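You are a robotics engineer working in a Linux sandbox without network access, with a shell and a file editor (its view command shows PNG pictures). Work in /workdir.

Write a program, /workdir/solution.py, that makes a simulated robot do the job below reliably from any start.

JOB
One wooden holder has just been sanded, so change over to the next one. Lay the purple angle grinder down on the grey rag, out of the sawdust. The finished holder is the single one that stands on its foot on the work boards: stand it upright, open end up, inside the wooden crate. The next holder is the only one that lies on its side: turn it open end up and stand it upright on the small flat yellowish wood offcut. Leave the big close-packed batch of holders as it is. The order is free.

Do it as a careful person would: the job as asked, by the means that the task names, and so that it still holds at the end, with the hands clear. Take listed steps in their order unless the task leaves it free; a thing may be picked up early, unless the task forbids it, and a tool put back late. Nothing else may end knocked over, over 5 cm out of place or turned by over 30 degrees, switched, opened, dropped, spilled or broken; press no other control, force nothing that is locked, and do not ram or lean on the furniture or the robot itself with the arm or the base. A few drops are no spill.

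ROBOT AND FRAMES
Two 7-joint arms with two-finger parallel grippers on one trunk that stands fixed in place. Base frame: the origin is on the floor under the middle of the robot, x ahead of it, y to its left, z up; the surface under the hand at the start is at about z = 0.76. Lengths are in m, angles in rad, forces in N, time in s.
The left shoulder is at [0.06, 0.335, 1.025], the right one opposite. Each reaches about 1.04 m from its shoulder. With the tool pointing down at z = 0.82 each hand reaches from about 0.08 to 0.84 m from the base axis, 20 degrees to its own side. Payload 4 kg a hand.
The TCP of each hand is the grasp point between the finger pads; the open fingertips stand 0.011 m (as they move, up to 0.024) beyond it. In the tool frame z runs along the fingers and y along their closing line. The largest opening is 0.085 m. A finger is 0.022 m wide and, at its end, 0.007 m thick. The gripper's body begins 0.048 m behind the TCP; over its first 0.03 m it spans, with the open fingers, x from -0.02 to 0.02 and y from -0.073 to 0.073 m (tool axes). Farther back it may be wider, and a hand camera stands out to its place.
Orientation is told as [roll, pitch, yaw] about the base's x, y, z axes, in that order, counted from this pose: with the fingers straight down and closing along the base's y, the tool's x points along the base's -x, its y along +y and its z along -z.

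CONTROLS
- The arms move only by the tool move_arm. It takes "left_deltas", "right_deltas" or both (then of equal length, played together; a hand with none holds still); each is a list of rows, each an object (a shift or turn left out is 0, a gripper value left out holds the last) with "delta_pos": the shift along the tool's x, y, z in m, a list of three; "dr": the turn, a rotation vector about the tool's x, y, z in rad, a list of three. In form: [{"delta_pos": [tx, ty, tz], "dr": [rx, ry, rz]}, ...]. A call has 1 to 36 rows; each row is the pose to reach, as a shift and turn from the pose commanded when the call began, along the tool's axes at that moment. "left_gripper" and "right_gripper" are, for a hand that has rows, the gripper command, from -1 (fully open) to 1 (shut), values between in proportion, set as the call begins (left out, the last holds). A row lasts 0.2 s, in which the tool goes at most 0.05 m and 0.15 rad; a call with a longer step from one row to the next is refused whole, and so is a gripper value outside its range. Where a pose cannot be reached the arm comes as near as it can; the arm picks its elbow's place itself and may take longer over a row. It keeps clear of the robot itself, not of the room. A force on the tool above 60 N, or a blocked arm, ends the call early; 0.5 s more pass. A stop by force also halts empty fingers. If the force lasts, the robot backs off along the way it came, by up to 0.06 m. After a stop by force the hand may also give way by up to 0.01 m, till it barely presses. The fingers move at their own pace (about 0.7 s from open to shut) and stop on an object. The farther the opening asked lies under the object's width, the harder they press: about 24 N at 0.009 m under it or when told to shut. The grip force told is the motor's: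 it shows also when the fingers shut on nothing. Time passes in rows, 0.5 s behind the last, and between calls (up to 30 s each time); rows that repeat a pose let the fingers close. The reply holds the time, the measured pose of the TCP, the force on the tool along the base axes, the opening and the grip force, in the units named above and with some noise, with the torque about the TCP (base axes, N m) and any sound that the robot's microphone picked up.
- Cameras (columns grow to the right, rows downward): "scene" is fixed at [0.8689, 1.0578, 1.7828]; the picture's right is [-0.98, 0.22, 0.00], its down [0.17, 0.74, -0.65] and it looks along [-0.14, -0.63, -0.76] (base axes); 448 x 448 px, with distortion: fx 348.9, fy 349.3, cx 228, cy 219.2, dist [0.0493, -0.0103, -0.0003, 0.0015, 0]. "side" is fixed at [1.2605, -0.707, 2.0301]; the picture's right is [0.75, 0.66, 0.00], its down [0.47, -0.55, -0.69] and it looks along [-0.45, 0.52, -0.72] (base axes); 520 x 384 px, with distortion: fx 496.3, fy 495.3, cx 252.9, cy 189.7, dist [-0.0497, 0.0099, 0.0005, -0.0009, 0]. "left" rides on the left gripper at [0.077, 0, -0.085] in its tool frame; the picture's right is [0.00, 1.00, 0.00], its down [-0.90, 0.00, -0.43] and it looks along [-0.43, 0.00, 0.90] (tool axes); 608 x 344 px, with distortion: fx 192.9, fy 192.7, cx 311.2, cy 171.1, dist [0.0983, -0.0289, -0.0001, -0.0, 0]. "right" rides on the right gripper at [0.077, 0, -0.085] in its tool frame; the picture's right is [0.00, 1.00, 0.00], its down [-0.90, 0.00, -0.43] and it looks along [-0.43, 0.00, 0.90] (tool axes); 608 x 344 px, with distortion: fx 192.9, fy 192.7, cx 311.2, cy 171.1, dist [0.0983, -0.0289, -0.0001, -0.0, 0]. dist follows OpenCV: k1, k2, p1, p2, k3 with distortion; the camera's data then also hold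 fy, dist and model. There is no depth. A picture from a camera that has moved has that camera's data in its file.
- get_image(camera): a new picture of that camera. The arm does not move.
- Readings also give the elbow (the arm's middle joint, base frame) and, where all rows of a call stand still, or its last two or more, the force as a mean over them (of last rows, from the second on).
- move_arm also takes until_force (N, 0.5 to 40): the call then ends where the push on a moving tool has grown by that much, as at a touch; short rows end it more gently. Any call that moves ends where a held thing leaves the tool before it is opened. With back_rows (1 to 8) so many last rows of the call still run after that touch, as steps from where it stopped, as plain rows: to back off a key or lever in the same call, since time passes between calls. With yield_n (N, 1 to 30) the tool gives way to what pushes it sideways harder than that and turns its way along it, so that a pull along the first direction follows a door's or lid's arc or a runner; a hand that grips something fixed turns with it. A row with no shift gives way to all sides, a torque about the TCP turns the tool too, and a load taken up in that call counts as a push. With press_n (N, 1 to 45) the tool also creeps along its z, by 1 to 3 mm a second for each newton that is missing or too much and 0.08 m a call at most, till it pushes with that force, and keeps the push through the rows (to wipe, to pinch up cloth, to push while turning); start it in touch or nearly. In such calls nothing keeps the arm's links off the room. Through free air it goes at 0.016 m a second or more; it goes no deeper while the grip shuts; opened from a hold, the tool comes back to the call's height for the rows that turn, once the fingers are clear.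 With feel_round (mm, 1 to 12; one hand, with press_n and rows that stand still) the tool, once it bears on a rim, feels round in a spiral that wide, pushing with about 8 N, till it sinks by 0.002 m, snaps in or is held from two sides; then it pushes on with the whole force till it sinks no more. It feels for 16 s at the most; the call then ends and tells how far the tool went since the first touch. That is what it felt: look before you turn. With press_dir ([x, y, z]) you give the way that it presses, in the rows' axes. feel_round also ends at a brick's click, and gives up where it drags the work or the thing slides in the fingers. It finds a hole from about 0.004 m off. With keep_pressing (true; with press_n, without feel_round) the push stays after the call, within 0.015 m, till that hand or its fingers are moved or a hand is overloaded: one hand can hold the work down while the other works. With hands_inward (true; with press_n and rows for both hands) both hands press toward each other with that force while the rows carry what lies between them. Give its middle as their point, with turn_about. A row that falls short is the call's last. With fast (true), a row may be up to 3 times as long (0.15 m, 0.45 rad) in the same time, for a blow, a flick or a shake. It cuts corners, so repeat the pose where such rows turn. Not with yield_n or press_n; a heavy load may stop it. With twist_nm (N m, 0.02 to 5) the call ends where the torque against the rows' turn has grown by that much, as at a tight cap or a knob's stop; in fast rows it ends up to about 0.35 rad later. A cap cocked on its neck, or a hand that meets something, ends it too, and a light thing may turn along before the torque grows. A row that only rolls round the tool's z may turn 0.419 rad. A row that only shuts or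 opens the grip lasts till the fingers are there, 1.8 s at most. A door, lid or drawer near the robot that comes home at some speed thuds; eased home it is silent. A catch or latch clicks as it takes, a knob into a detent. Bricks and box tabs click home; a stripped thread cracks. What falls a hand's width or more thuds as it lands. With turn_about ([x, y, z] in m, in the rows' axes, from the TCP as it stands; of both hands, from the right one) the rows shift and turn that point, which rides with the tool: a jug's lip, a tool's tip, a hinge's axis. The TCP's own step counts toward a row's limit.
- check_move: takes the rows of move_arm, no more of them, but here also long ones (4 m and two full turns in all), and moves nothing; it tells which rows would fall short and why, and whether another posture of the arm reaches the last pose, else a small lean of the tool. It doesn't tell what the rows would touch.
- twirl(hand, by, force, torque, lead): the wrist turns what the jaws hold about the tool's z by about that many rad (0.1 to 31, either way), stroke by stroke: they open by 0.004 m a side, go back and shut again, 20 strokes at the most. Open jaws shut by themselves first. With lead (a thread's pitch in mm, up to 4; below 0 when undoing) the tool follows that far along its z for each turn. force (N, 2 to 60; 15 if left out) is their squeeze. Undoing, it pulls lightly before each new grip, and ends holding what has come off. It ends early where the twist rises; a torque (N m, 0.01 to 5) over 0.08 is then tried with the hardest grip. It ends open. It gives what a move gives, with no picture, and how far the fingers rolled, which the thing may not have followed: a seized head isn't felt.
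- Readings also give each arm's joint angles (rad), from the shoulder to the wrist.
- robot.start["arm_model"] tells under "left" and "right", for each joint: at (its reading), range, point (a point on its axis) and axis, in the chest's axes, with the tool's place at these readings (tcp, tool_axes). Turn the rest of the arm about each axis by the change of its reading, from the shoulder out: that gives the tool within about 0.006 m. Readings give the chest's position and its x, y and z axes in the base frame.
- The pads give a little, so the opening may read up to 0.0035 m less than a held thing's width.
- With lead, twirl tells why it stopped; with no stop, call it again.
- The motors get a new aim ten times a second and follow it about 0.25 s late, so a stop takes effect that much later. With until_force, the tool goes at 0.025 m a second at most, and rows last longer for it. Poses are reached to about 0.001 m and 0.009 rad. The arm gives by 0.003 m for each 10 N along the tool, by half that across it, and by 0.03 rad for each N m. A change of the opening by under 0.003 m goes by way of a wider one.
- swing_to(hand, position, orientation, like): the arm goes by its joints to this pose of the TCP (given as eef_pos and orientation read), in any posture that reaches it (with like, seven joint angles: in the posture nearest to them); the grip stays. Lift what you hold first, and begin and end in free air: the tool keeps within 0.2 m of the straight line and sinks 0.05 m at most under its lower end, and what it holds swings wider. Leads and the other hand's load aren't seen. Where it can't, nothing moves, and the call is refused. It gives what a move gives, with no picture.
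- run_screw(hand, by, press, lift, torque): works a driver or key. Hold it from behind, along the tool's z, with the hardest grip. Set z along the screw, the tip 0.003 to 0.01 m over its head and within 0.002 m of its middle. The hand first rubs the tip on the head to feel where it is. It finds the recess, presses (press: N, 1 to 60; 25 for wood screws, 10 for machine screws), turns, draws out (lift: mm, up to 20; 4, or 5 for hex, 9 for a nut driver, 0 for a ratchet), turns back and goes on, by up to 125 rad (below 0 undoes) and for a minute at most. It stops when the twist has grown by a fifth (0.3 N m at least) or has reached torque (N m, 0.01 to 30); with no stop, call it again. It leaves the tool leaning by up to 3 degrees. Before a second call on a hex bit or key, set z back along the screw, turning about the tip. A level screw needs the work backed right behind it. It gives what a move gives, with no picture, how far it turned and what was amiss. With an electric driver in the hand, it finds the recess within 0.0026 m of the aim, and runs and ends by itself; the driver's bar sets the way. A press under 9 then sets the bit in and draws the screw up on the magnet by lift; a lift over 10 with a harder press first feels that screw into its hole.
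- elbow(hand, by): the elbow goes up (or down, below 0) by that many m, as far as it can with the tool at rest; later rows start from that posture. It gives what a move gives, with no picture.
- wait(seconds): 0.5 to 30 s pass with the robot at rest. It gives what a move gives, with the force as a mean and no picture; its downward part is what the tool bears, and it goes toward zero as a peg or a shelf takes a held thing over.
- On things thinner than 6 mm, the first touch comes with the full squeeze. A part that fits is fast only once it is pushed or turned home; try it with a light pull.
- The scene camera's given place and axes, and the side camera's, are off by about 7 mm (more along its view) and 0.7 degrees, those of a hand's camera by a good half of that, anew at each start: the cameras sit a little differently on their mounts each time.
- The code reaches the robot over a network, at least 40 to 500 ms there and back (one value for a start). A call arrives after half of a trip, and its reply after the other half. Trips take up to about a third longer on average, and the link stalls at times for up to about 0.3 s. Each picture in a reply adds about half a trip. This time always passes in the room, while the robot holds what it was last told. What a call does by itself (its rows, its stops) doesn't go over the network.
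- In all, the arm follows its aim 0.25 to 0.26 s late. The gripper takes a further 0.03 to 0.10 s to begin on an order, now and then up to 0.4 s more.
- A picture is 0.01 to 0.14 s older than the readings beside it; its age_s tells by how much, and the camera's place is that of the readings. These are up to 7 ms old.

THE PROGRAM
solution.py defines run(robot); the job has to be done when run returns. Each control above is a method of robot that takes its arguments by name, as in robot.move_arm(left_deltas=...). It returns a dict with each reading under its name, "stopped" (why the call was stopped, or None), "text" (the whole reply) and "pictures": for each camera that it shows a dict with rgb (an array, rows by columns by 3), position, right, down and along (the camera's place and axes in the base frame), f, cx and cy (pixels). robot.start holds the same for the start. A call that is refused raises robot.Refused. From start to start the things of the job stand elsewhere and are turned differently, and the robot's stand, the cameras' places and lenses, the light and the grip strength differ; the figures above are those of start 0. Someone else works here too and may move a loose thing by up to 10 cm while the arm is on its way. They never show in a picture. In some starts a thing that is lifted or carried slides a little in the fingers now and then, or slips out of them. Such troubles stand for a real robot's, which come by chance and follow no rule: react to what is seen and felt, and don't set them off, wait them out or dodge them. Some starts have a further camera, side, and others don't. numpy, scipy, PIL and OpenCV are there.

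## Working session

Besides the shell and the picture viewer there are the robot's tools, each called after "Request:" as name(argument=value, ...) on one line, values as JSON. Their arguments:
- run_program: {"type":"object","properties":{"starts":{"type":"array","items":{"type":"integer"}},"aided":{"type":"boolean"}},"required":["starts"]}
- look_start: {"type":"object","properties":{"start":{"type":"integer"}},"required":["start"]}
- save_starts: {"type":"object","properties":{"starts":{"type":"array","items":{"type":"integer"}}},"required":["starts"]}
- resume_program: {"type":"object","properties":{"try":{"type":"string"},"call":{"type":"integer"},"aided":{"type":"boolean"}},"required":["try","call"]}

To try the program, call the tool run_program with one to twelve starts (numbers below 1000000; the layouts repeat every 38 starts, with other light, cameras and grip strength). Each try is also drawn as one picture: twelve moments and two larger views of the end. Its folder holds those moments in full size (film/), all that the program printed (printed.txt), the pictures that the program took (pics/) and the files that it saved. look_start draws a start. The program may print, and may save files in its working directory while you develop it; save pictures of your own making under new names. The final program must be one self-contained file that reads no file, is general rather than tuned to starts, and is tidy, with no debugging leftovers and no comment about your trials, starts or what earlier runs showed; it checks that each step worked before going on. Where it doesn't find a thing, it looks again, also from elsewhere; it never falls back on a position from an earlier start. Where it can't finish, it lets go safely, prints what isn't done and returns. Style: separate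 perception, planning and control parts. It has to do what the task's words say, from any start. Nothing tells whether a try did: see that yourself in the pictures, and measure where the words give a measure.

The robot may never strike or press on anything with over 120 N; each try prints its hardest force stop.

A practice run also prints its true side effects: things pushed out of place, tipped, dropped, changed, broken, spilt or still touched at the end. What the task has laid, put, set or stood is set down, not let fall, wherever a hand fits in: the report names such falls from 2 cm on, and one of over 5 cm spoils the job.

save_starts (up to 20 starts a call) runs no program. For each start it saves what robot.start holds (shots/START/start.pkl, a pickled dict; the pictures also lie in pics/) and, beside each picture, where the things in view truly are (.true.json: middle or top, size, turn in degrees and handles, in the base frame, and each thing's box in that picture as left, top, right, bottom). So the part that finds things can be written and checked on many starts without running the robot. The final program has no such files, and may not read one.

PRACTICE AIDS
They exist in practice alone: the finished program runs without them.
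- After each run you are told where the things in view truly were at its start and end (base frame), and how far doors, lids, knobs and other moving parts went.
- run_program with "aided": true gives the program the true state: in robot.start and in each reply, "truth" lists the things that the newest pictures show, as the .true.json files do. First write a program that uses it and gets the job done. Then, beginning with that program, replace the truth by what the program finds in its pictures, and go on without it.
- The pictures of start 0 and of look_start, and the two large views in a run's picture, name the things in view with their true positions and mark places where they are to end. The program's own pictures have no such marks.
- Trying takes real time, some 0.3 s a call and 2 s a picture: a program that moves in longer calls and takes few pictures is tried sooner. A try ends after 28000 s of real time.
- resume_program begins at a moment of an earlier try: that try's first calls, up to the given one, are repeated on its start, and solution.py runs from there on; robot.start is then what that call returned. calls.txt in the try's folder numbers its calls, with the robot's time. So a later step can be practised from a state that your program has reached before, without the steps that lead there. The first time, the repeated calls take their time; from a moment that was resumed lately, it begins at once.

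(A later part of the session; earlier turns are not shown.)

```bash
cd /workdir && sed -n 175,260p src/20_view.py; sed -n 1,45p src/30_models.py; cat src/40_colour.py
```

```text
        valid = (sample(self.free, pixels) > 0.99) & (gap(points, self.pose.p) < slant * (self.pose.p[2] - z))
        if crate is not None:
            valid[valid] = ~hidden_by(crate, self.pose.p, points[valid])
        return sample(image, pixels), valid


def board_texture(view, grid, z, crate=None):
    grey, valid = view.top_down(view.log[..., 1], grid, z, crate)
    weight = valid.astype(np.float32)
    grain = blur(grey, 1.0) - blur(grey * weight, 6.0) / np.maximum(blur(weight, 6.0), 1e-3)
    return np.tanh(grain / 0.06), valid


def rough_bench_height(views):
    """The height at which the views agree best on the grain of the boards."""
    grid = Grid(*BENCH, 0.005)
    agreement = []
    for z in BENCH_HEIGHTS:
        layers = np.array([np.multiply(*board_texture(view, grid, z)) for view in views])
        agreement.append(np.sum(layers.sum(0) ** 2) / np.sum(layers ** 2))
    return float(BENCH_HEIGHTS[np.argmax(agreement)])


def match_boards(views, z, search):
    """Patches of the boards found in two views: (view, view, place in the one, in the other)."""
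    grid, half = Grid(*BENCH, 0.002), 16
    layers = [board_texture(view, grid, z) for view in views]
    outer = half + search
    whole = [cv2.erode(valid.astype(np.uint8), np.ones((2 * half + 7,) * 2), borderValue=0) > 0
             for _, valid in layers]
    matches = []
    for a, b in itertools.combinations(range(len(views)), 2):
        both = (whole[a] & whole[b])[outer:-outer:half, outer:-outer:half]
        found = []
        for row, column in np.argwhere(both) * half + outer:
            patch = layers[a][0][row - half:row + half + 1, column - half:column + half + 1]
            area = layers[b][0][row - outer:row + outer + 1, column - outer:column + outer + 1]
            fit = cv2.matchTemplate(area, patch, cv2.TM_CCOEFF_NORMED)
            r, c = np.unravel_index(np.argmax(fit), fit.shape)
            if fit[r, c] < 0.7 or min(r, c) == 0 or max(r, c) == 2 * search:
                continue
            peak = fit[r - 1:r + 2, c - 1:c + 2]
            mixed = (peak[0, 0] + peak[2, 2] - peak[0, 2] - peak[2, 0]) / 4
            bend = -np.array([[peak[0, 1] + peak[2, 1] - 2 * peak[1, 1], mixed],
                              [mixed, peak[1, 0] + peak[1, 2] - 2 * peak[1, 1]]])
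            if np.linalg.eigvalsh(bend)[0] < 0.015:
                continue
            step = np.linalg.solve(bend, [(peak[2, 1] - peak[0, 1]) / 2, (peak[1, 2] - peak[1, 0]) / 2])
            found.append((row, column, row + r - search + step[0], column + c - search + step[1]))
        if found:
            found = np.array(found).T
            rays = [view.pose.local(np.column_stack([grid.at(*place), np.full(found.shape[1], z)]))
                    for view, place in ((views[a], found[:2]), (views[b], found[2:]))]
            matches.append((views[a], views[b], *rays))
    return matches


def calibrate(views):
    """Finds how the hand's camera really sits on its mount, and the height of the boards.

    Both follow from making the grain of the boards coincide in all views."""
    def mount_of(v):
        return Pose(v[:3], turn(v[3:6]))

    def on_boards(view, rays, v):
        camera = view.given @ mount_of(v)
        rays = rays @ camera.R.T
        return camera.p[:2] + rays[:, :2] * ((v[6] - camera.p[2]) / rays[:, 2:])

    def misfit(v, matches):
        gaps = [(on_boards(a, rays_a, v) - on_boards(b, rays_b, v)).ravel() / 0.001
                for a, b, rays_a, rays_b in matches]
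        return np.concatenate(gaps + [v[:3] / 0.003, v[3:6] / 0.006])

    v = np.r_[np.zeros(6), rough_bench_height(views)]
    for search, softness in ((8, 2.0), (3, 0.6)):
        matches = match_boards(views, v[6], search)
        if sum(len(match[2]) for match in matches) < 40:
            raise Trouble("too little of the boards is in view")
        v = least_squares(misfit, v, args=(matches,), loss="cauchy", f_scale=softness, x_scale=0.003).x
        for view in views:
            view.pose = view.given @ mount_of(v)
    return mount_of(v), float(v[6])


# =============================================================================
# Perception: holders, crate and offcut, by fitting their lines
# =============================================================================

@dataclass
class Sighting:
    pose: Pose
    score: float


def likeliest(sightings, expected):
    """The best sighting; one that is far from the expected pose has to be clearly better."""
    return max(sightings, key=lambda sighting: sighting.score - 4 * np.linalg.norm(sighting.pose.p - expected.p))


class Model:
    """The look of a thing; subclasses tell how well a view bears out each of some poses."""

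    doubt = 0.0    # a weight of silent evidence, so that poses of which little is seen score low
    track_steps = (0.002, 0.002, 0.06)

    def evidence(self, view, poses, crate):
        """For each pose: the weighted response of the model's points, and their summed weight."""
        raise NotImplementedError

    def score(self, views, poses, crate=None):
        response, weight = np.sum([self.evidence(view, poses, crate) for view in views], 0)
        return response / (weight + self.doubt)

    def climb(self, views, pose_of, start, steps, crate=None, rounds=4):
        """Climbs the score over the parameters of pose_of, with ever finer steps."""
        offsets = np.array(list(itertools.product((0, -1, 1), repeat=len(start))))
        best, steps = np.array(start, float), np.array(steps, float)
        for _ in range(rounds):
            for _ in range(4):
                trials = best + offsets * steps
                scores = self.score(views, Pose.stack([pose_of(*trial) for trial in trials]), crate)
                best = trials[np.argmax(scores)]
                if np.argmax(scores) == 0:
                    break
            steps /= 2
        return best, float(scores.max())



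# =============================================================================
# Perception: grinder, rag and bare boards, by colour and parallax
# =============================================================================

def ramp(value, zero, one):
    return np.clip((value - zero) / (one - zero), 0, 1)


def grinder_colours(view):
    """Per pixel: how purple, how black or purple, and how red it is, against the wood all round."""
    wood = np.median(view.channels[::4, ::4][view.free[::4, ::4] > 0.5], 0)
    light, blue, green = np.moveaxis(view.channels - wood, -1, 0)
    purple = ramp(blue, 0.30, 0.45) * ramp(green, -0.35, -0.60) * ramp(green + 0.4 * blue, -0.05, -0.25)
    body = np.maximum(purple, ramp(blue, 0.2, 0.35) * ramp(light, -0.3, -0.6))
    red = ramp(blue, 0.0, -0.2) * ramp(green, -0.8, -1.3)
    return blur(np.stack([purple, body, red], -1).astype(np.float32), 0.8)


class GrinderBody(Model):
    """A round body, purple in front and black behind, told from what lies beside and beyond it."""

    track_steps = (0.012, 0.012, 0.08)

    def __init__(self):
        rows = []    # along the axis, beside it as seen, the weights of purple and of body
        for along in np.arange(GRINDER_TAIL + 0.014, GRINDER_NECK - 0.004, 0.008):
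            purple = 1.0 if along > GRINDER_SEAM else -1.0
            for side in (-1, 1):
                rows += [(along, side * share * GRINDER_RADIUS, purple / 2, 0.5) for share in (0.5, 0.88)]
                if along < 0.05:
                    rows.append((along, side * 1.15 * GRINDER_RADIUS, -0.5, -0.7))
        for beside in np.linspace(-0.02, 0.02, 6):
            rows += [(GRINDER_NECK + 0.006, beside, -1, 0), (GRINDER_TAIL - 0.008, beside, 0, -0.5)]
        self.along, self.beside, *weights = np.array(rows).T
        self.weights = np.transpose(weights)
        self.worth = np.maximum(self.weights.sum(1), self.weights[:, 1]).clip(0)
        self.doubt = 0.15 * self.worth.sum()

    def evidence(self, view, poses, crate):
        centres = poses.place(np.outer(self.along, (1, 0, 0)))
        axis = poses.R[:, None, :, 0]
        across = np.cross(axis, view.pose.p - centres)
        across /= np.linalg.norm(across, axis=-1, keepdims=True)
        bulge = np.sqrt(np.maximum(GRINDER_RADIUS ** 2 - self.beside ** 2, 0))
        points = centres + self.beside[:, None] * across + bulge[:, None] * np.cross(across, axis)
        pixels = view.project(points)
        weight = view.sees(points, pixels, crate)
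        response = np.sum(sample(view.grinder_colours, pixels)[..., :2] * self.weights, -1)
        return np.sum(response * weight, 1), weight @ self.worth


GRINDER_BODY = GrinderBody()


def with_pad(views, body):
    """The grinder's frame, rolled about its axis to where the red rim of the pad shows."""
    angles = np.linspace(0, 2 * np.pi, 36, endpoint=False)
    rim = GRINDER_PAD + GRINDER_PAD_RADIUS * np.stack([np.cos(angles), 0 * angles, np.sin(angles)], -1)
    poses = Pose.stack([body @ Pose(R=turn([roll, 0, 0])) for roll in angles])
    red = sum(sample(blur(view.grinder_colours[..., 2], 3), view.project(poses.place(rim))).sum(1)
              for view in views)
    return poses[np.argmax(red)]


def find_grinder(views, ground, near=None, crate=None):
    grid = search_grid(near, 0.30, 0.005)
    z = ground + GRINDER_LYING_HEIGHT
    layers = [view.top_down(view.grinder_colours[..., 0], grid, z, crate, 2.5) for view in views]
    purple = sum(colour * valid for colour, valid in layers) / (sum(valid for _, valid in layers) + 0.5)
    middle = grid.at(*np.unravel_index(np.argmax(blur(purple, 5)), purple.shape))

    def pose_of(x, y, yaw):
        return flat_pose(x, y, z, yaw)

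    starts = [(*(middle - (GRINDER_SEAM + GRINDER_NECK) / 2 * level(yaw)[:2]), yaw) for yaw in deg(np.arange(0, 360, 10))]
    start = starts[np.argmax(GRINDER_BODY.score(views, Pose.stack([pose_of(*start) for start in starts]), crate))]
    body = GRINDER_BODY.refine(views, pose_of, start, (0.008, 0.008, 0.08), crate)
    return Sighting(with_pad(views, body.pose), body.score)


def disc(radius, grid):
    size = 2 * int(radius / grid.step) + 1
    return cv2.getStructuringElement(cv2.MORPH_ELLIPSE, (size, size))


def disc_mean(image, radius, grid):
    kernel = disc(radius, grid).astype(np.float32)
    return cv2.filter2D(image.astype(np.float32), -1, kernel / kernel.sum())


def filled_hull(mask):
    hull = np.zeros(mask.shape, np.uint8)
    if mask.any():
        cv2.fillConvexPoly(hull, cv2.convexHull(np.argwhere(mask)[:, ::-1].astype(np.int32)), 1)
    return hull > 0


class BenchMap:
    """The bench from above. Views agree on the grain of bare boards, and disagree on what is raised."""

    def __init__(self, views, ground, crate):
        self.grid = grid = Grid(*BENCH, 0.004)
        grain, valid = map(np.array, zip(*(board_texture(view, grid, ground, crate) for view in views)))
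        grain, count = grain * valid, valid.sum(0)
        power = np.sum(grain ** 2, 0) / count.clip(1)
        shared = (grain.sum(0) ** 2 - count * power) / (count * (count - 1)).clip(1)
        spread = np.where(count > 1, power - shared, 0)
        self.raised = ramp(blur(spread, 2), 0.08, 0.25)
        flat = blur(shared, 6) > 0.6 * blur(power, 6) + 0.01
        self.top = filled_hull(cv2.erode(flat.astype(np.uint8), disc(0.02, grid)) > 0)
        self.inwards = grid.step * cv2.distanceTransform(np.pad(self.top, 1).astype(np.uint8), cv2.DIST_L2, 5)[1:-1, 1:-1]
        bare = disc_mean((self.raised > 0.5) | (count < 2) | ~self.top, 0.07, grid) < 0.06
        self.bare = grid.at(*(8 * np.argwhere(bare[::8, ::8]).T))    # places (x, y) with nothing close by

    def margin(self, points):
        """How far these points lie inside the edges of the bench."""
        return self.grid.read(self.inwards, points)


def greyness(views, grid, ground, crate):
    """Blue against green from above, chiefly from the nearest view, and where that is known."""
    z = ground + 0.012
    total, weights = 0.0, 1e-6
    for view in views:
        log, valid = view.top_down(view.log, grid, z, crate, 1.8)
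        weight = valid * (log[..., 1] < np.log(260)) / np.sum((grid.points(z) - view.pose.p) ** 2, -1) ** 3
        total, weights = total + weight * (log[..., 2] - log[..., 1]), weights + weight
    known = weights > 1e-3
    return np.where(known, total / weights, np.median((total / weights)[known])).astype(np.float32), known


@dataclass
class Rag:
    outline: np.ndarray
    middle: np.ndarray      # of the cloth's bulk: where it lies in folds it counts more


def find_rag(views, ground, crate, bench, near=None):
    """The rag, or None: an evenly grey patch with folds, amid warmer wood."""
    grid = bench.grid
    grey, known = greyness(views, grid, ground, crate)
    ring = [(0.16 * level(a)[:2] / grid.step).round().astype(int) for a in np.arange(12) * np.pi / 6]
    smooth = blur(grey, 5)
    wood = np.median([np.roll(smooth, offset, (0, 1)) for offset in ring], 0)
    mottle = np.sqrt(np.maximum(blur(grey ** 2, 3) - blur(grey, 3) ** 2, 0))
    cloth = ramp(grey - wood, 0.02, 0.07) * ramp(grey - wood, 0.26, 0.20) * ramp(mottle, 0.06, 0.03)
    if near is None:
        score = disc_mean(cloth * bench.top * (0.3 + 0.7 * bench.raised), 0.07, grid)
    else:
        score = disc_mean(cloth * known, 0.09, grid) / disc_mean(known, 0.09, grid).clip(0.4)
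        score *= gap(grid.points(0), near) < 0.13
    seed = np.unravel_index(np.argmax(score), score.shape)
    if score[seed] < 0.25:
        return None
    away = gap(grid.points(0), grid.at(*seed))
    contrast = np.median(grey[(away < 0.09) & (cloth * known > 0.2)]) - wood[seed]
    alike = (np.abs((blur(grey, 0.7) - wood[seed]) / contrast - 1.15) < 0.65) & (away < 0.16) & known
    alike = cv2.morphologyEx(alike.astype(np.uint8), cv2.MORPH_CLOSE, disc(0.005, grid))
    covered = ~known & (away < 0.07)
    labels = cv2.connectedComponents(cv2.morphologyEx(alike | covered, cv2.MORPH_OPEN, disc(0.022, grid)))[1]
    core = labels[(away < 0.05) & (labels > 0)]
    if not len(core):
        return None
    patch = filled_hull(labels == np.bincount(core).argmax())
    points = grid.at(*np.nonzero(patch))
    return Rag(cv2.convexHull(points.astype(np.float32)), np.average(points, 0, bench.raised[patch] + 0.1))
```

```bash
cd /workdir && cat src/50_plan.py
```

```text
# =============================================================================
# Planning: reach, clearance and routes
# =============================================================================

APPROACH = 0.09         # the hand comes in, and backs out, this far along its fingers
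VIEW_DISTANCE = 0.31
LEAST_CLEARANCE = 0.010
GOOD_CLEARANCE = 0.035
SHOULDER_TORQUE = 34.8                # N m
ARM_WEIGHTS = (19.4, 18.9, 10.4)      # N: the arm's own weight, shared out to elbow, wrist and TCP
FOREARM_BALL = np.array([(0.0, 0.0, 0.0, 0.055)])


@dataclass
class Box:
    pose: Pose
    half: tuple
    flare: float = 0.0    # how much wider it gets per unit of its height

    def distance(self, points):
        x, y, z = np.moveaxis(self.pose.local(points), -1, 0)
        wider = self.flare * np.clip(z, -self.half[2], self.half[2])
        x, y, z = np.abs(x) - self.half[0] - wider, np.abs(y) - self.half[1] - wider, np.abs(z) - self.half[2]
        outside = np.sqrt(x.clip(0) ** 2 + y.clip(0) ** 2 + z.clip(0) ** 2)
        return outside + np.minimum(np.maximum(np.maximum(x, y), z), 0)


def slab(top):
    """All of the bench up to this height."""
    return Box(Pose((0.8, 0.3, top - 0.5)), (1.0, 1.5, 0.5))


def holder_boxes(holder):
    return [Box(holder, (holder_width(0.0), holder_width(0.0), HOLDER_HALF), np.tan(HOLDER_TAPER))]


def crate_boxes(crate):
    (x, y), z, wall, post = CRATE_HALF, CRATE_HEIGHT / 2, CRATE_WALL / 2, CRATE_POST / 2
    parts = [((side * (x - wall), 0, z), (wall, y, z)) for side in (-1, 1)]
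    parts += [((0, side * (y - wall), z), (x, wall, z)) for side in (-1, 1)]
    parts += [((a * (x - CRATE_WALL - post), b * (y - CRATE_WALL - post), z), (post, post, z))
              for a in (-1, 1) for b in (-1, 1)]
    return [Box(crate @ Pose(centre), half) for centre, half in parts]


def grinder_boxes(grinder):
    return [Box(grinder @ Pose(((GRINDER_TAIL + 0.06) / 2, 0, 0)), ((0.06 - GRINDER_TAIL) / 2, 0.031, 0.033)),
            Box(grinder @ Pose(((GRINDER_NOSE + 0.06) / 2, 0, 0)), ((GRINDER_NOSE - 0.06) / 2, 0.04, 0.04)),
            Box(grinder @ Pose(GRINDER_PAD), (GRINDER_PAD_RADIUS, 0.016, GRINDER_PAD_RADIUS))]


def offcut_boxes(offcut):
    return [Box(offcut @ Pose((0, 0, OFFCUT_HEIGHT / 2)), (0.041, 0.041, OFFCUT_HEIGHT / 2))]


def rag_boxes(rag, ground):
    (x, y), size, angle = cv2.minAreaRect(rag.outline)
    return [Box(flat_pose(x, y, ground + 0.015, deg(angle)), (size[0] / 2 - 0.015, size[1] / 2 - 0.015, 0.015))]


HOLDER_BALLS = np.array([(a * (holder_width(z) - 0.008), b * (holder_width(z) - 0.008), z, 0.009)
                         for a, b in itertools.product((-1, 0, 1), repeat=2)
                         for z in (-0.05, -0.025, 0.0, 0.025, 0.05)])
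GRINDER_BALLS = np.array(
    [(x, 0, 0, 0.032) for x in np.arange(GRINDER_TAIL + 0.025, GRINDER_NOSE - 0.02, 0.025)]
    + [(*(GRINDER_PAD + 0.042 * np.array([np.cos(a), 0, np.sin(a)])), 0.014) for a in np.arange(10) * np.pi / 5])


def balls_in(frame, balls):
    return np.column_stack([frame.place(balls[:, :3]), balls[:, 3]])


def clearance(poses, balls, boxes):
    """For each pose, the least distance between balls that ride with it and the boxes."""
    centres = poses.place(balls[:, :3])
    least = np.full(centres.shape[:-2], 1.0)
    low, high = centres.reshape(-1, 3).min(0), centres.reshape(-1, 3).max(0)
    for box in boxes:
        if np.linalg.norm(box.pose.p - box.pose.p.clip(low, high)) < np.linalg.norm(box.half) + 0.15:
            least = np.minimum(least, np.min(box.distance(centres) - balls[:, 3], -1))
    return least


def tightness(clear, least=LEAST_CLEARANCE, good=GOOD_CLEARANCE):
    """A cost: 0 with good clearance, 1 with the least allowed, infinite below it."""
    return np.where(clear < least, np.inf, ramp(clear, good, least) ** 2)


@dataclass
class Scene:
    """What is known of the bench."""

    ground: float
    crate: Pose
    finished: Pose
    next: Pose
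    offcut: Pose
    grinder: Pose
    rag: Rag
    bench: BenchMap

    def boxes(self, *without):
        """Boxes round all that a hand must keep clear of, but for the parts named."""
        parts = {"bench": [slab(self.ground - 0.008)],
                 "crate": crate_boxes(self.crate), "finished": holder_boxes(self.finished),
                 "next": holder_boxes(self.next), "offcut": offcut_boxes(self.offcut),
                 "grinder": grinder_boxes(self.grinder), "rag": rag_boxes(self.rag, self.ground)}
        return [box for name, boxes in parts.items() if name not in without for box in boxes]


class Reach:
    """What one arm can reach with its elbow up."""

    def __init__(self, start, side):
        model = start["arm_model"][side]
        self.side = side
        self.mirror = 1 if side == "left" else -1
        joints = np.array([model["point"][1], model["point"][3], model["point"][5], model["tcp"]])
        self.shoulder = np.array(start["chest position"]) + np.array(start["chest axes"]).T @ joints[0]
        self.upper, self.fore, self.hand = np.linalg.norm(np.diff(joints, axis=0), axis=1)
        self.nearest, self.farthest = 0.29, self.upper + self.fore - 0.008

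    def _span(self, tool):
        return tool.backed(self.hand).p - self.shoulder

    def joints(self, tool, like=None):
        """The joint angles; of the wrist's two postures, the less wound one, or the one nearer to `like`."""
        span = self._span(tool)
        length, heading = np.linalg.norm(span, axis=-1), heading_of(span)
        a, b = self.upper, self.fore
        elbow = np.pi - np.arccos(np.clip((a * a + b * b - length ** 2) / (2 * a * b), -1, 1))
        lift = np.arccos(span[..., 2] / length) - np.arccos(
            np.clip((a * a + length ** 2 - b * b) / (2 * a * length), -1, 1))
        angles = np.stack([heading, lift + elbow], -1)
        forearm = Rotation.from_euler("ZY", angles.reshape(-1, 2)).as_matrix().reshape(tool.R.shape)
        m = np.swapaxes(forearm, -1, -2) @ tool.R * (-1, -1, 1)
        wrist = np.stack([self.mirror * np.arctan2(m[..., 1, 2], m[..., 0, 2]), np.arccos(m[..., 2, 2].clip(-1, 1)),
                          self.mirror * np.arctan2(m[..., 2, 1], -m[..., 2, 0])], -1)
        flipped = wrap(wrist * (1, -1, 1) + (np.pi, 0, np.pi))
        if like is None:
            flip = np.abs(flipped[..., ::2]).max(-1) + 1.0 < np.abs(wrist[..., ::2]).max(-1)
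        else:
            wrist, flipped = (like[4:] + wrap(angles - like[4:]) for angles in (wrist, flipped))
            flip = np.abs(flipped - like[4:]).sum(-1) < np.abs(wrist - like[4:]).sum(-1)
        return np.concatenate([np.stack([-self.mirror * heading, lift, 0 * lift, elbow], -1),
                               np.where(flip[..., None], flipped, wrist)], -1)

    def tools(self, joints):
        """The tool's poses at rows of joint angles."""
        heading, lift, elbow = -self.mirror * joints[:, 0], joints[:, 1], joints[:, 3]
        upper, fore = (Rotation.from_euler("ZY", np.column_stack([heading, pitch])) for pitch in (lift, lift + elbow))
        R = (fore * Rotation.from_euler("ZYZ", joints[:, 4:] * (self.mirror, 1, self.mirror))).as_matrix() * (-1, -1, 1)
        return Pose(self.shoulder + upper.apply(self.upper * UP) + fore.apply(self.fore * UP), R).backed(-self.hand)

    def way(self, start, goal, like):
        """Close-set poses from start to goal: straight, or joint by joint where the wrist would wind up."""
        count = 3 + int(np.linalg.norm(goal.p - start.p) / 0.012 + angle_between(start, goal) / 0.06)
        straight = self.within(between(start, goal, np.linspace(0, 1, count)))
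        first, last = self.joints(start, like), self.joints(goal)
        joints = self.joints(straight, (first + last) / 2)
        if np.abs(np.diff(np.vstack([first, joints, last]), axis=0)).max() < 0.25 and np.abs(joints[:, 5]).max() < 2.0:
            return straight
        return self.tools(np.linspace(first, last, 3 + int(np.abs(last - first).sum() / 0.05)))

    def cost(self, tool):
        """How awkward a pose is; infinite if it is out of reach."""
        length, q = np.linalg.norm(self._span(tool), axis=-1), self.joints(tool)
        roll, bend = np.abs(q[..., 4::2]).max(-1), np.abs(q[..., 5])
        cost = (0.5 * ramp(length, self.farthest - 0.03, self.farthest) ** 2 + ramp(length, 0.40, self.nearest) ** 2
                + 0.08 * roll + ramp(roll, 1.9, 2.7) + ramp(bend, 1.6, 1.95) + 0.4 * ramp(q[..., 5], 0.4, 0.0)
                + ramp(np.abs(q[..., 0]), 1.2, 2.0))
        able = (length > self.nearest) & (length < self.farthest) & (roll < 2.7) & (bend < 1.95)
        return np.where(able, cost, np.inf)

    def elbow(self, tool):
        swing, lift = np.moveaxis(self.joints(tool)[..., :2] * (-self.mirror, 1), -1, 0)
        return self.shoulder + self.upper * np.stack(
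            [np.sin(lift) * np.cos(swing), np.sin(lift) * np.sin(swing), np.cos(lift)], -1)

    def payload(self, tool):
        """The weight that the shoulder's motor can lift at this pose, besides the arm's own."""
        points = [self.elbow(tool), tool.backed(self.hand).p, tool.p]
        outward = self._span(tool) * (1, 1, 0)
        outward /= np.linalg.norm(outward, axis=-1, keepdims=True)
        levers = [np.sum((point - self.shoulder) * outward, -1) for point in points]
        return (SHOULDER_TORQUE - np.tensordot(ARM_WEIGHTS, levers, 1)) / np.maximum(levers[-1], 0.1)

    def within(self, tool, margin=0.0):
        """The pose, shifted level towards or away from the shoulder if it is out of reach."""
        span = self._span(tool)
        flat = np.linalg.norm(span[..., :2], axis=-1)
        limits = [np.sqrt(np.maximum(r * r - span[..., 2] ** 2, 0.01))
                  for r in (self.nearest - 0.01 + margin, self.farthest + 0.002 - margin)]
        return tool.shifted(span * (1, 1, 0) * (np.clip(flat, *limits) / flat - 1)[..., None])

    def heading_to(self, point):
        return heading_of(np.asarray(point)[..., :2] - self.shoulder[:2])


def whole_hand(opening=MAX_OPENING, load=None):
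    return np.vstack([hand_balls(opening), CAMERA_BALLS] + ([] if load is None else [load]))


def access_cost(reach, tools, boxes, opening=MAX_OPENING):
    """The cost of coming in to each of these poses along the fingers, or of backing out of it."""
    cost = reach.cost(tools)
    hand = whole_hand(opening)
    worst = np.zeros_like(cost)
    for back in (0.0, APPROACH / 2, APPROACH):
        able = np.isfinite(cost + worst)
        if able.any():
            worst[able] = np.maximum(worst[able], tightness(clearance(tools[able].backed(back), hand, boxes)))
    able = np.isfinite(cost + worst)
    if able.any():
        wrist, elbow = tools[able].backed(reach.hand).p, reach.elbow(tools[able])
        forearm = Pose([wrist + share * (elbow - wrist) for share in (0.25, 0.5, 0.75)])
        worst[able] += tightness(clearance(forearm, FOREARM_BALL, boxes).min(0))
    return cost + worst + 0.3 * reach.cost(reach.within(tools.backed(APPROACH)))


def between(start, end, shares):
    """Poses on the straight way from one to the other."""
    shares = np.asarray(shares, float)[:, None]
    spin = Rotation.from_rotvec(shares * rotvec_of(end.R @ start.R.T)).as_matrix()
    return Pose(start.p + shares * (end.p - start.p), spin @ start.R)


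def angle_between(a, b):
    return np.linalg.norm(rotvec_of(a.R.T @ b.R))


def plan_route(reach, start, like, goal, balls, boxes, above):
    """Legs to the goal, each an array of close-set poses: up, across above a given height, and down."""
    def straight(a, b):
        return reach.within(between(a, b, np.linspace(0, 1, 3 + int(np.linalg.norm(b.p - a.p) / 0.012))))

    def room(leg):
        return clearance(leg, balls, boxes).min()

    leaving, arriving = (min(room(end), GOOD_CLEARANCE) - 0.003 for end in (start, goal))
    direct = reach.way(start, goal, like)
    if np.linalg.norm(direct.p - start.p, axis=1).max() < 0.06 and room(direct) >= min(leaving, arriving):
        return [direct]
    best, best_slack, below = None, -np.inf, boxes + [slab(above)]
    for height in np.arange(min(start.p[2], goal.p[2]), max(1.30, start.p[2] + 0.01), 0.02):
        for back in (0.0, 0.06):
            a, b = (end.backed(back * (end.p[2] < height)) for end in (start, goal))
            a, b = (reach.within(end.shifted(max(height - end.p[2], 0) * UP)) for end in (a, b))
            legs = [straight(start, a), reach.way(a, b, like), straight(b, goal)]
            slack = min(room(legs[0]) - leaving, room(legs[2]) - arriving,
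                        clearance(legs[1], balls, below).min() - GOOD_CLEARANCE + 0.005)
            if slack >= 0:
                return legs
            if slack > best_slack:
                best, best_slack = legs, slack
    if best_slack < min(0.002 - min(leaving, arriving), -0.002):
        raise Trouble("no clear way")
    return best


def out_of_sight(tools, points, balls, crate):
    """For each tool pose, the share of the points that its camera cannot see past the hand, its load and the crate."""
    cameras = tools @ CAMERA_IN_TOOL
    rays = (points - cameras.p[:, None]) @ cameras.R
    hidden = (np.abs(rays[..., 0]) > 1.3 * rays[..., 2]) | (np.abs(rays[..., 1]) > 0.8 * rays[..., 2])
    rays /= np.linalg.norm(rays, axis=-1, keepdims=True)
    for centre, radius in zip(CAMERA_IN_TOOL.local(balls[:, :3]), balls[:, 3] + 0.008):
        if centre[2] > 0.02:
            hidden |= rays @ centre > np.sqrt(max(centre @ centre - radius ** 2, 0))
    if crate is not None:
        hidden |= [hidden_by(crate, eye, points) for eye in cameras.p]
    return hidden.mean(1)


def outline_points(scene, name):
    """Some points round a thing that a picture of it should show."""
    if name == "crate":
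        return scene.crate.place([(*corner, CRATE_HEIGHT + 0.001) for corner, _ in rectangle(*CRATE_HALF)]
                                 + [(*np.add(*side) / 2, CRATE_HEIGHT + 0.001) for side in rectangle(*CRATE_HALF)])
    middle = np.r_[scene.rag.middle, scene.ground] if name == "rag" else getattr(scene, name).p
    radius = 0.11 if name in ("rag", "grinder") else 0.045
    return middle + radius * np.array([level(a) for a in np.arange(8) * np.pi / 4]) + 0.02 * UP


def search_height(scene, name):
    """A hand that keeps above this height cannot meet the thing, wherever it has got to."""
    return scene.ground + (CRATE_HEIGHT if name == "crate" else 2 * HOLDER_HALF)


def brink_cost(scene, points):
    """What is carried is kept over the bench, where it can be picked up again if it slips."""
    return 4 * ramp(scene.bench.margin(points), 0.07, 0.0)


def plan_viewpoints(reach, like, scene, name, count, opening, load):
    """Tool poses from which the camera has a thing in plain view, from well apart."""
    balls, boxes = whole_hand(opening, load), scene.boxes() + [slab(search_height(scene, name))]
    points = outline_points(scene, name)
    target = points.mean(0)
    options = []
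    for side, slant, raised in itertools.product(deg(np.arange(-80, 81, 20)), deg((0, 15, 30, 45)), deg((15, 0))):
        heading = reach.heading_to(target) + side
        axes = tool_axes(heading, slant + raised)
        eye = target - VIEW_DISTANCE * (np.sin(slant) * level(heading) - np.cos(slant) * UP)
        options.append(Pose(eye - axes @ CAMERA_IN_TOOL.p, axes))
    tools = reach.within(Pose.stack(options), 0.03)
    eyes, joints = (tools @ CAMERA_IN_TOOL).p, reach.joints(tools)
    cost = (reach.cost(tools) + tightness(clearance(tools, balls, boxes), 0.03, 0.06)
            + 4 * out_of_sight(tools, points, balls, scene.crate) + (load is not None) * brink_cost(scene, tools.p))
    chosen = []
    while len(chosen) < count and np.isfinite(cost.min()):
        best = np.argmin(cost + 0.15 * np.abs(joints - like).sum(1))
        chosen.append(tools[best])
        like, cost = joints[best], cost + 3 * ramp(np.linalg.norm(eyes - eyes[best], axis=1), 0.7 * VIEW_DISTANCE, 0)
    return chosen


def plan_glance(reach, scene, name, tool, balls, boxes):
    """A pose near the tool's from which the camera sees a support past the held thing."""
    forward = unit((tool.z + tool.R[:, 0]) * (1, 1, 0))
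    across = np.cross(UP, forward)
    heights = (0.23, 0.28) if name == "crate" else (0.04, 0.08, 0.13)
    options, detours = [], []
    for back, side, up, yaw, dip in itertools.product((0, 0.06, 0.12, 0.18), (0, 0.08, -0.08), heights,
                                                      deg((0, 22, -22, 45, -45)), deg((0, 20, 40, 55))):
        shift = side * across - back * forward + up * UP
        options.append(Pose(tool.p + shift, turn(yaw * UP) @ turn(dip * across) @ tool.R))
        detours.append(4 * np.linalg.norm(shift) + 0.8 * np.hypot(yaw, dip))
    tools = Pose.stack(options)
    cost = (reach.cost(tools) + tightness(clearance(tools, balls, boxes), 0.02, 0.05) + brink_cost(scene, tools.p)
            + 10 * out_of_sight(tools, outline_points(scene, name), balls, scene.crate) + detours)
    if not np.isfinite(cost.min()):
        raise Trouble(f"no place to look at the {NAMES[name]} from")
    return tools[np.argmin(cost)]


@dataclass
class Transfer:
    """With the tool at `pick`, bring a thing to `target`: by a "drag" or "slide", to a "rest" or to its "place"."""

    pick: Pose
    target: Pose
    kind: str


def plan_slide(reach, scene, name, balls, picks, pick_costs, onward_cost, kind="slide"):
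    """A straight slide of a thing along the boards, to where the cost of going on with it is least."""
    thing, things = getattr(scene, name), scene.boxes(name, "bench")
    grips, opening = thing.inverse() @ picks, MAX_OPENING * (kind == "slide")
    at_first = min(clearance(thing, balls, things), 0.010) - 0.002
    best, plan = np.inf, None
    for heading in deg(np.arange(0, 360, 7.5)):
        targets = Pose(thing.p + np.outer(np.arange(0.02, 0.36, 0.02), level(heading)), thing.R)
        room = np.minimum.accumulate(clearance(targets, balls, things))
        cost = 5 * gap(targets.p, thing.p) + tightness(room, at_first, 0.03) + brink_cost(scene, targets.p)
        hopeful = cost + pick_costs.min() < best
        if not hopeful.any():
            continue
        targets = targets[hopeful]
        cost = ((cost[hopeful] + onward_cost(targets))[:, None] + pick_costs
                + access_cost(reach, targets[:, None] @ grips, scene.boxes(name, "rag"), opening))
        if cost.min() < best:
            best = cost.min()
            target, grip = np.unravel_index(np.argmin(cost), cost.shape)
            plan = Transfer(picks[grip], targets[target], kind)
    if plan is None:
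        raise NoPlan(f"the {NAMES[name]} can be neither lifted where it is nor slid to a better place")
    return plan
```

```bash
cd /workdir && cat src/52_holder.py src/54_crate.py src/56_grinder.py
```

```text
# =============================================================================
# Planning: moving a holder
# =============================================================================

REGRIP_COST = 2.0


@dataclass
class Places:
    """Poses at which a holder may be put down, with a cost for each."""

    poses: Pose
    costs: np.ndarray


def holder_grips():
    """Grips across two opposite walls, in the holder's frame, with their costs."""
    grips, costs = [], []
    palm = hand_balls(0.066)
    palm = palm[np.abs(palm[:, 1]) < 0.03]
    for lean in (0, 10, 20, 25, 30, 35, 40, 45, 50, 55, 60, 65, 70, 80, 90, 100, 110, 120, 130, 140, 150, 165):
        spots = (0.042, 0.030) if lean < 70 else (0.030, 0.0) if lean <= 100 else (-0.02, -0.04)
        for along, back, roll in itertools.product(spots, (0.0, 0.012), (0.0, np.pi)):
            grip = Pose(along * UP, tool_axes(0.0, deg(lean), roll)).backed(back)
            if clearance(grip, palm, holder_boxes(Pose())) > 0.006 and grip.p[2] < 0.046:
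                grips.append(grip)
                costs.append(15 * back + 8 * abs(along) + 0.1 * (roll > 0))
    return Pose.stack(grips), np.array(costs)


GRIPS, GRIP_COSTS = holder_grips()
QUARTERS = Pose.stack([Pose(R=turn(k * np.pi / 2 * UP)) for k in range(4)])


def from_above(tools):
    return (tools.z[..., 2] < -0.15) & (np.abs(tools.R[..., 2, 1]) < 0.6)


def holder_access(reach, holders, grips, boxes):
    """Costs [pose, quarter turn, grip] of the open hand coming to holders at these poses."""
    cost = np.full((len(holders), 4, len(grips)), np.inf)
    for k in range(4):
        tools = (holders @ QUARTERS[k])[:, None] @ grips
        usable = from_above(tools)
        if usable.any():
            tools = tools[usable]
            cost[:, k][usable] = access_cost(reach, tools, boxes) + 0.3 * ramp(tools.R[:, 2, 0], 0.0, -0.5)
    return cost


def holder_picks(reach, holder, boxes, slants):
    """For each grip, the cost and the tool pose of its best pick; it may be turned by one of the slants."""
    best, picks = np.full(len(GRIPS), np.inf), Pose(GRIPS.p, GRIPS.R)
    hand = hand_balls(MAX_OPENING)
    for slant, k in itertools.product(slants, range(4)):
        tools = holder @ QUARTERS[k] @ GRIPS
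        tools, slant_cost = Pose(tools.p, turn(slant) @ tools.R), 8 * np.linalg.norm(slant)
        usable = from_above(tools) & (best > slant_cost)
        if not usable.any():
            continue
        tools, cost = tools[usable], np.full(len(GRIPS), np.inf)
        room = np.min([clearance(tools.backed(back), hand, holder_boxes(holder))
                       for back in np.arange(0, 0.06, 0.01)], 0)
        cost[usable] = (access_cost(reach, tools, boxes) + tightness(room, 0.002, 0.007) + slant_cost
                        + 0.6 * ramp(tools.R[:, 2, 0], 0.0, -0.5))
        better = cost < best
        best[better] = cost[better]
        picks.p[better], picks.R[better] = tools.p[better[usable]], tools.R[better[usable]]
    return best + GRIP_COSTS, picks


def fingertip_poses(reach, holder, boxes):
    """Costs and poses of the shut hand with its fingertips on top of a lying holder."""
    top = holder.p + holder_width(0.0) * UP
    sides, leans = np.transpose(list(itertools.product(deg(np.arange(-80, 81, 20)), deg(np.arange(0, 56, 9)))))
    tools = Pose.stack([Pose(top + 0.011 * np.sin(lean) * UP, tool_axes(reach.heading_to(top) + side, lean))
                        for side, lean in zip(sides, leans)]).backed(fingertip(0.0))
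    return access_cost(reach, tools, boxes, 0.0) + leans, tools


def plan_holder_slide(reach, scene, name):
    """Moves a holder to where it can be gripped squarely: in a slanted grip, or else under the fingertips."""
    holder, boxes = getattr(scene, name), scene.boxes(name)
    lying = stance_of(holder) == "lying"

    def onward_cost(targets):
        clutter = np.min(gap(targets.p[:, None], scene.bench.bare), 1, initial=0.1) * ~in_crate(scene.crate, targets.p)
        return np.min(holder_access(reach, targets, GRIPS[::3], boxes) + GRIP_COSTS[::3], (1, 2)) + 20 * clutter

    def slide(costs, tools, kind):
        few = np.argsort(costs)[:8]
        return plan_slide(reach, scene, name, HOLDER_BALLS, tools[few], costs[few], onward_cost, kind)

    angles = deg((0, 6, -6, 12, -12, 16, -16, 20, -20, 25, -25))
    slants = [spin * UP + roll * holder.z for spin in angles for roll in (angles if lying else [0.0])]
    try:
        return slide(*holder_picks(reach, holder, scene.boxes(name, "rag"), slants), "slide")
    except NoPlan:
        if not lying:
            raise
    return slide(*fingertip_poses(reach, holder, boxes), "drag")


def best_places(reach, places, grips, boxes):
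    """For each grip, the cost and the holder's pose of its best placing."""
    cost = holder_access(reach, places.poses, grips, boxes) + places.costs[:, None, None]
    cost = cost.reshape(-1, len(grips))
    index, quarter = np.divmod(cost.argmin(0), 4)
    return cost.min(0), places.poses[index] @ QUARTERS[quarter]


def crate_places(reach, scene):
    """Upright on the crate's floor, the middle preferred."""
    spots = scene.crate.place(list(itertools.product(np.linspace(-0.12, 0.12, 13), np.linspace(-0.08, 0.08, 9), [0])))
    spots = spots[np.argsort(gap(spots, reach.shoulder))[:70]]
    poses = Pose.stack([holder_pose("standing", x, y, reach.heading_to((x, y)) + side, scene.ground + CRATE_FLOOR)
                        for x, y, _ in spots for side in deg((0, 18, -18, 36, -36))])
    room = clearance(poses, HOLDER_BALLS, crate_boxes(scene.crate))
    return Places(poses, 2 * gap(poses.p, scene.crate.p) + tightness(room, 0.015, 0.04))


def offcut_places(reach, scene):
    """Upright on the middle of the offcut; square with it, all four feet bear best."""
    turns = deg(np.arange(-45, 45, 7.5))
    return Places(Pose.stack([holder_pose("standing", *scene.offcut.p[:2], scene.offcut.yaw + angle,
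                                          scene.ground + OFFCUT_HEIGHT) for angle in turns]), 0.5 * np.abs(turns))


def resting_places(reach, scene, name, stance, count=12):
    """On bare boards well within reach, for putting a holder down in between."""
    holder = getattr(scene, name)
    spots = np.column_stack([scene.bench.bare, np.full(len(scene.bench.bare), scene.ground + 0.02)])
    room = clearance(Pose(spots), np.zeros((1, 4)), scene.boxes(name, "bench"))
    cost = (tightness(room, 0.08, 0.16) + gap(spots, holder.p) + 3 * np.abs(gap(spots, reach.shoulder) - 0.58)
            + np.where(in_crate(scene.crate, spots), np.inf, 0))
    poses = []
    while count and np.isfinite(cost.min()):
        spot = spots[np.argmin(cost)]
        cost[gap(spots, spot) < 0.06] = np.inf
        count -= 1
        poses += [holder_pose(stance, *spot[:2], yaw, scene.ground)
                  for yaw in deg(np.arange(0, 360 if stance == "lying" else 90, 15))]
    if not poses:
        raise NoPlan("no bare spot on the boards")
    poses = Pose.stack(poses)
    room = clearance(Pose(poses.p), np.zeros((1, 4)), scene.boxes(name, "bench"))
    return Places(poses, gap(poses.p, holder.p) + 0.5 * tightness(room, 0.05, 0.16))


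def plan_holder(reach, scene, name, places):
    """The next transfer of a holder towards the places: directly, or to a rest where it can be taken anew."""
    holder, boxes = getattr(scene, name), scene.boxes(name)
    pick_cost, picks = holder_picks(reach, holder, boxes, np.outer(deg((0, 4, -4, 8, -8)), UP))
    if not np.isfinite(pick_cost).any():
        return plan_holder_slide(reach, scene, name)
    place_cost, targets = best_places(reach, places, GRIPS, boxes)
    if not np.isfinite(place_cost).any():
        raise NoPlan("the holder's place cannot be reached")
    grip = np.argmin(pick_cost + place_cost)
    direct = pick_cost[grip] + place_cost[grip]
    plan = Transfer(picks[grip], targets[grip], "place")
    if direct < REGRIP_COST + pick_cost.min() + (place_cost + GRIP_COSTS).min():
        return plan

    takes = np.nonzero(pick_cost < pick_cost.min() + 1.5)[0]
    gives = np.nonzero(place_cost < place_cost.min() + 1.0)[0]
    rests = resting_places(reach, scene, name, "standing" if stance_of(holder) == "standing" else "lying")
    onward = holder_access(reach, rests.poses, GRIPS[gives], boxes) + (place_cost + GRIP_COSTS)[gives]
    tools = (rests.poses[:, None] @ QUARTERS)[:, :, None] @ GRIPS[takes]
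    turning = np.arccos(np.clip((np.sum(tools.R * picks.R[takes], (-1, -2)) - 1) / 2, -1, 1))
    cost = (REGRIP_COST + pick_cost[takes] + holder_access(reach, rests.poses, GRIPS[takes], boxes) + 0.2 * turning
            + (rests.costs + onward.min((1, 2)).clip(max=20))[:, None, None])
    if not np.isfinite(min(cost.min(), direct)):
        raise NoPlan("no room to take the holder anew")
    if direct < cost.min():
        return plan
    rest, quarter, take = np.unravel_index(np.argmin(cost), cost.shape)
    return Transfer(picks[takes[take]], rests.poses[rest] @ QUARTERS[quarter], "rest")


def firmly_seated(in_hand):
    """Whether the middle of the pads is well on the holder's walls."""
    return holder_boxes(in_hand)[0].distance(np.zeros(3)) < -0.006


def over_a_rest(scene, name):
    """Whether a held holder would come to rest well if it were lowered straight down."""
    holder = getattr(scene, name)
    rise = holder.p[2] - scene.ground - (HOLDER_HALF if stance_of(holder) != "lying" else holder_width(0.0))
    room = clearance(holder.shifted(-rise * UP), HOLDER_BALLS, scene.boxes(name, "bench", "offcut"))
    return (rise < 0.07 and room > 0.005 and scene.bench.margin(holder.p) > 0.04
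            and not np.sin(deg(15)) < abs(holder.z[2]) < np.cos(deg(15)))


def plan_placing(reach, scene, name, places, grip):
    """The best of the places for a holder that is held with this grip."""
    cost, targets = best_places(reach, places, Pose.stack([grip]), scene.boxes(name))
    if not np.isfinite(cost[0]):
        raise Trouble("the holder cannot be put there as it is held")
    return targets[0]


# =============================================================================
# Planning: drawing a far crate within reach, and pushing it back
# =============================================================================

CRATE_RIM_BALLS = np.array([(*(a + (b - a) * share), z, 0.001) for a, b in np.array(rectangle(*CRATE_HALF))
                            for share in np.arange(0, 1, 0.05) for z in (0.015, 0.06)])
CRATE_GRIPS = GRIPS[(GRIPS.z[:, 2] < -0.45) & (GRIPS.R[:, 2, 0] >= 0)]


def with_crate_at(scene, crate):
    """The scene after the crate has been moved, with what is in it."""
    inside = in_crate(scene.crate, scene.finished.p)
    return replace(scene, crate=crate,
                   finished=crate @ scene.crate.inverse() @ scene.finished if inside else scene.finished)


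def wall_point(crate, outward):
    """Where a line from the crate's middle in this direction comes out of its wall, and the wall's normal."""
    k = np.argmax([level(crate.yaw + k * np.pi / 2) @ outward for k in range(4)])
    normal = level(crate.yaw + k * np.pi / 2)
    return crate.p + CRATE_HALF[k % 2] * outward / (outward @ normal), normal


def hand_at_wall(reach, scene, shift):
    """A pose of the shut hand just off the near wall's top slat, from which it can move the crate by this shift."""
    pulling = shift @ (reach.shoulder - scene.crate.p) > 0
    point, normal = wall_point(scene.crate, shift if pulling else -shift)
    aside = wrap(reach.heading_to(point) - heading_of(-normal))
    options, costs = [], []
    for lean, share, off in itertools.product(deg(np.arange(15, 56, 5)), (0, 0.3, 0.6, 1), np.arange(0.02, 0.085, 0.004)):
        options.append(Pose(point + (-off if pulling else off) * normal + (CRATE_HEIGHT - 0.018) * UP,
                            tool_axes(heading_of(-normal) + share * aside, lean)))
        costs.append(lean + 0.3 * abs(share * aside) + 5 * off)
    tools = Pose.stack(options)
    cost = (reach.cost(tools) + reach.cost(tools.shifted(shift + 0.025 * unit(shift))) + costs
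            + tightness(clearance(tools, whole_hand(0.0), scene.boxes()), 0.008, 0.009))
    if not np.isfinite(cost.min()):
        raise NoPlan("the crate's wall cannot be reached")
    return tools[np.argmin(cost)]


def can_shift(reach, scene, shift):
    try:
        hand_at_wall(reach, scene, shift)
    except NoPlan:
        return False
    return True


def crate_work_cost(reach, scene):
    """The cost of standing the finished holder in the crate, and of first taking it out if it has fallen in."""
    boxes, holder = scene.boxes("finished"), scene.finished
    cost = best_places(reach, crate_places(reach, scene), CRATE_GRIPS, boxes)[0].min()
    if in_crate(scene.crate, holder.p) and np.isfinite(cost):
        middle = Pose((*scene.crate.p[:2], holder.p[2]), holder.R)
        there, moved = holder_access(reach, Pose.stack([holder, middle]), GRIPS, boxes).min((1, 2))
        cost += min(there, 3 + min(moved, 3) + fingertip_poses(reach, holder, boxes)[0].min(), 20)
    return cost


def plan_crate_pull(reach, scene):
    """The shift of the crate that best brings its floor within reach; zero if none is needed."""
    best, best_shift = crate_work_cost(reach, scene), np.zeros(3)
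    others = scene.boxes("crate", "bench", "finished" if in_crate(scene.crate, scene.finished.p) else None)
    towards = unit((reach.shoulder - scene.crate.p) * (1, 1, 0))
    for normal in (level(scene.crate.yaw + k * np.pi / 2) for k in range(4)):
        if normal @ towards < 0.4 or not can_shift(reach, scene, 0.02 * normal):
            continue
        for distance in np.arange(0.02, 0.21, 0.02):
            crate = scene.crate.shifted(distance * normal)
            cost = 1.0 + 3 * distance + tightness(clearance(crate, CRATE_RIM_BALLS, others), 0.008, 0.025)
            if cost >= best:
                break
            cost += crate_work_cost(reach, with_crate_at(scene, crate))
            if cost < best:
                best, best_shift = cost, distance * normal
    if not np.isfinite(best):
        raise NoPlan("the crate's floor is out of reach, and there is no room to draw it nearer")
    return best_shift


# =============================================================================
# Planning: moving the grinder
# =============================================================================

GRINDER_BALANCE = 0.030        # its centre of weight, along its axis
GRINDER_WEIGHT = 15.5          # N
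GRINDER_CARRY_HEIGHT = 0.070   # above where it lies
GRINDER_BEARINGS = np.array([GRINDER_PAD, (GRINDER_TAIL + 0.025, 0, 0), (GRINDER_NECK, 0, 0)])
CORD_BALLS = np.array([(GRINDER_TAIL - back, 0, 0, radius) for back, radius in ((0.03, 0.02), (0.07, 0.04))])


def axis_frame(grinder):
    """The grinder's frame without its roll about its own axis."""
    return flat_pose(*grinder.p, grinder.yaw)


def grinder_grips(grinder, spots):
    """Grips across the body at these spots along it, in the grinder's frame, with their costs.

    A steeper lean would bring the palm onto the switch."""
    grips, costs = [], []
    for along, lean, tip, roll in itertools.product(spots, deg((-10, 0, 10, 15, 20, 24, 28)), deg((0, -8, 8)), (0, np.pi)):
        grips.append(Pose((along, 0, 0), turn([tip, 0, 0]) @ tool_axes(0.0, lean, roll)))
        costs.append(ramp(lean, deg(15), deg(30)) ** 2 + 3 * abs(tip) + 0.3 * (roll > 0) + 5 * abs(along - spots[0]))
    return grinder.inverse() @ axis_frame(grinder) @ Pose.stack(grips), np.array(costs)


def carrying_grips(grinder):
    """At the centre of weight, or just behind the switch if that has rolled to the side."""
    switch_aside = abs(grinder.R[2, 2]) < 0.75
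    return grinder_grips(grinder, [0.012 if switch_aside else GRINDER_BALANCE])


def carrying_cost(reach, tools, boxes):
    spare = np.minimum(reach.payload(tools), reach.payload(tools.shifted(GRINDER_CARRY_HEIGHT * UP))) - GRINDER_WEIGHT
    return access_cost(reach, tools, boxes) + tightness(spare, 1.0, 3.0)


def plan_grinder_placing(reach, scene, grips):
    """For each grip, the cost and the grinder's pose of its best placing: with as much of it on the cloth as may be."""
    targets, costs = [], []
    for spin, dx, dy in itertools.product(deg(np.arange(-70, 91, 10)), *[np.linspace(-0.02, 0.02, 5)] * 2):
        target = Pose((*(scene.rag.middle + (dx, dy)), scene.ground + GRINDER_LYING_HEIGHT),
                      scene.grinder.spun(spin).R)
        margins = [cv2.pointPolygonTest(scene.rag.outline, (x, y), True) for x, y, _ in target.place(GRINDER_BEARINGS)]
        targets.append(target)
        costs.append(0.3 * abs(spin) + 2000 * (dx * dx + dy * dy) + ramp(np.array(margins), 0.015, -0.035).sum())
    targets, things = Pose.stack(targets), scene.boxes("grinder", "rag", "bench")
    costs += (tightness(clearance(targets, GRINDER_BALLS, things), 0.012, 0.05)
              + 2 * ramp(clearance(targets, CORD_BALLS, things), 0.04, -0.02))
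    cost = carrying_cost(reach, targets[:, None] @ grips, scene.boxes("grinder", "rag")) + costs[:, None]
    return cost.min(0), targets[cost.argmin(0)]


def plan_grinder_slide(reach, scene):
    """A slide that brings the grinder near enough for the arm to lift it."""
    lifts, lift_cost = carrying_grips(scene.grinder)

    def onward_cost(targets):
        return np.min(carrying_cost(reach, targets[:, None] @ lifts, scene.boxes("grinder")) + lift_cost, 1)

    grips, costs = grinder_grips(scene.grinder, [GRINDER_BALANCE - 0.02, -0.01, -0.035])
    picks = scene.grinder @ grips
    costs += access_cost(reach, picks, scene.boxes("grinder", "rag"))
    return plan_slide(reach, scene, "grinder", GRINDER_BALLS, picks, costs, onward_cost)


def plan_grinder(reach, scene):
    """The next transfer of the grinder: onto the rag if the arm can lift it where it lies, else a slide."""
    grips, cost = carrying_grips(scene.grinder)
    picks = scene.grinder @ grips
    cost += carrying_cost(reach, picks, scene.boxes("grinder", "rag"))
    if not np.isfinite(cost).any():
        return plan_grinder_slide(reach, scene)
    place_cost, targets = plan_grinder_placing(reach, scene, grips)
    grip = np.argmin(cost + place_cost)
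    if not np.isfinite(cost[grip] + place_cost[grip]):
        raise NoPlan("the rag cannot be reached with the grinder")
    return Transfer(picks[grip], targets[grip], "place")
```

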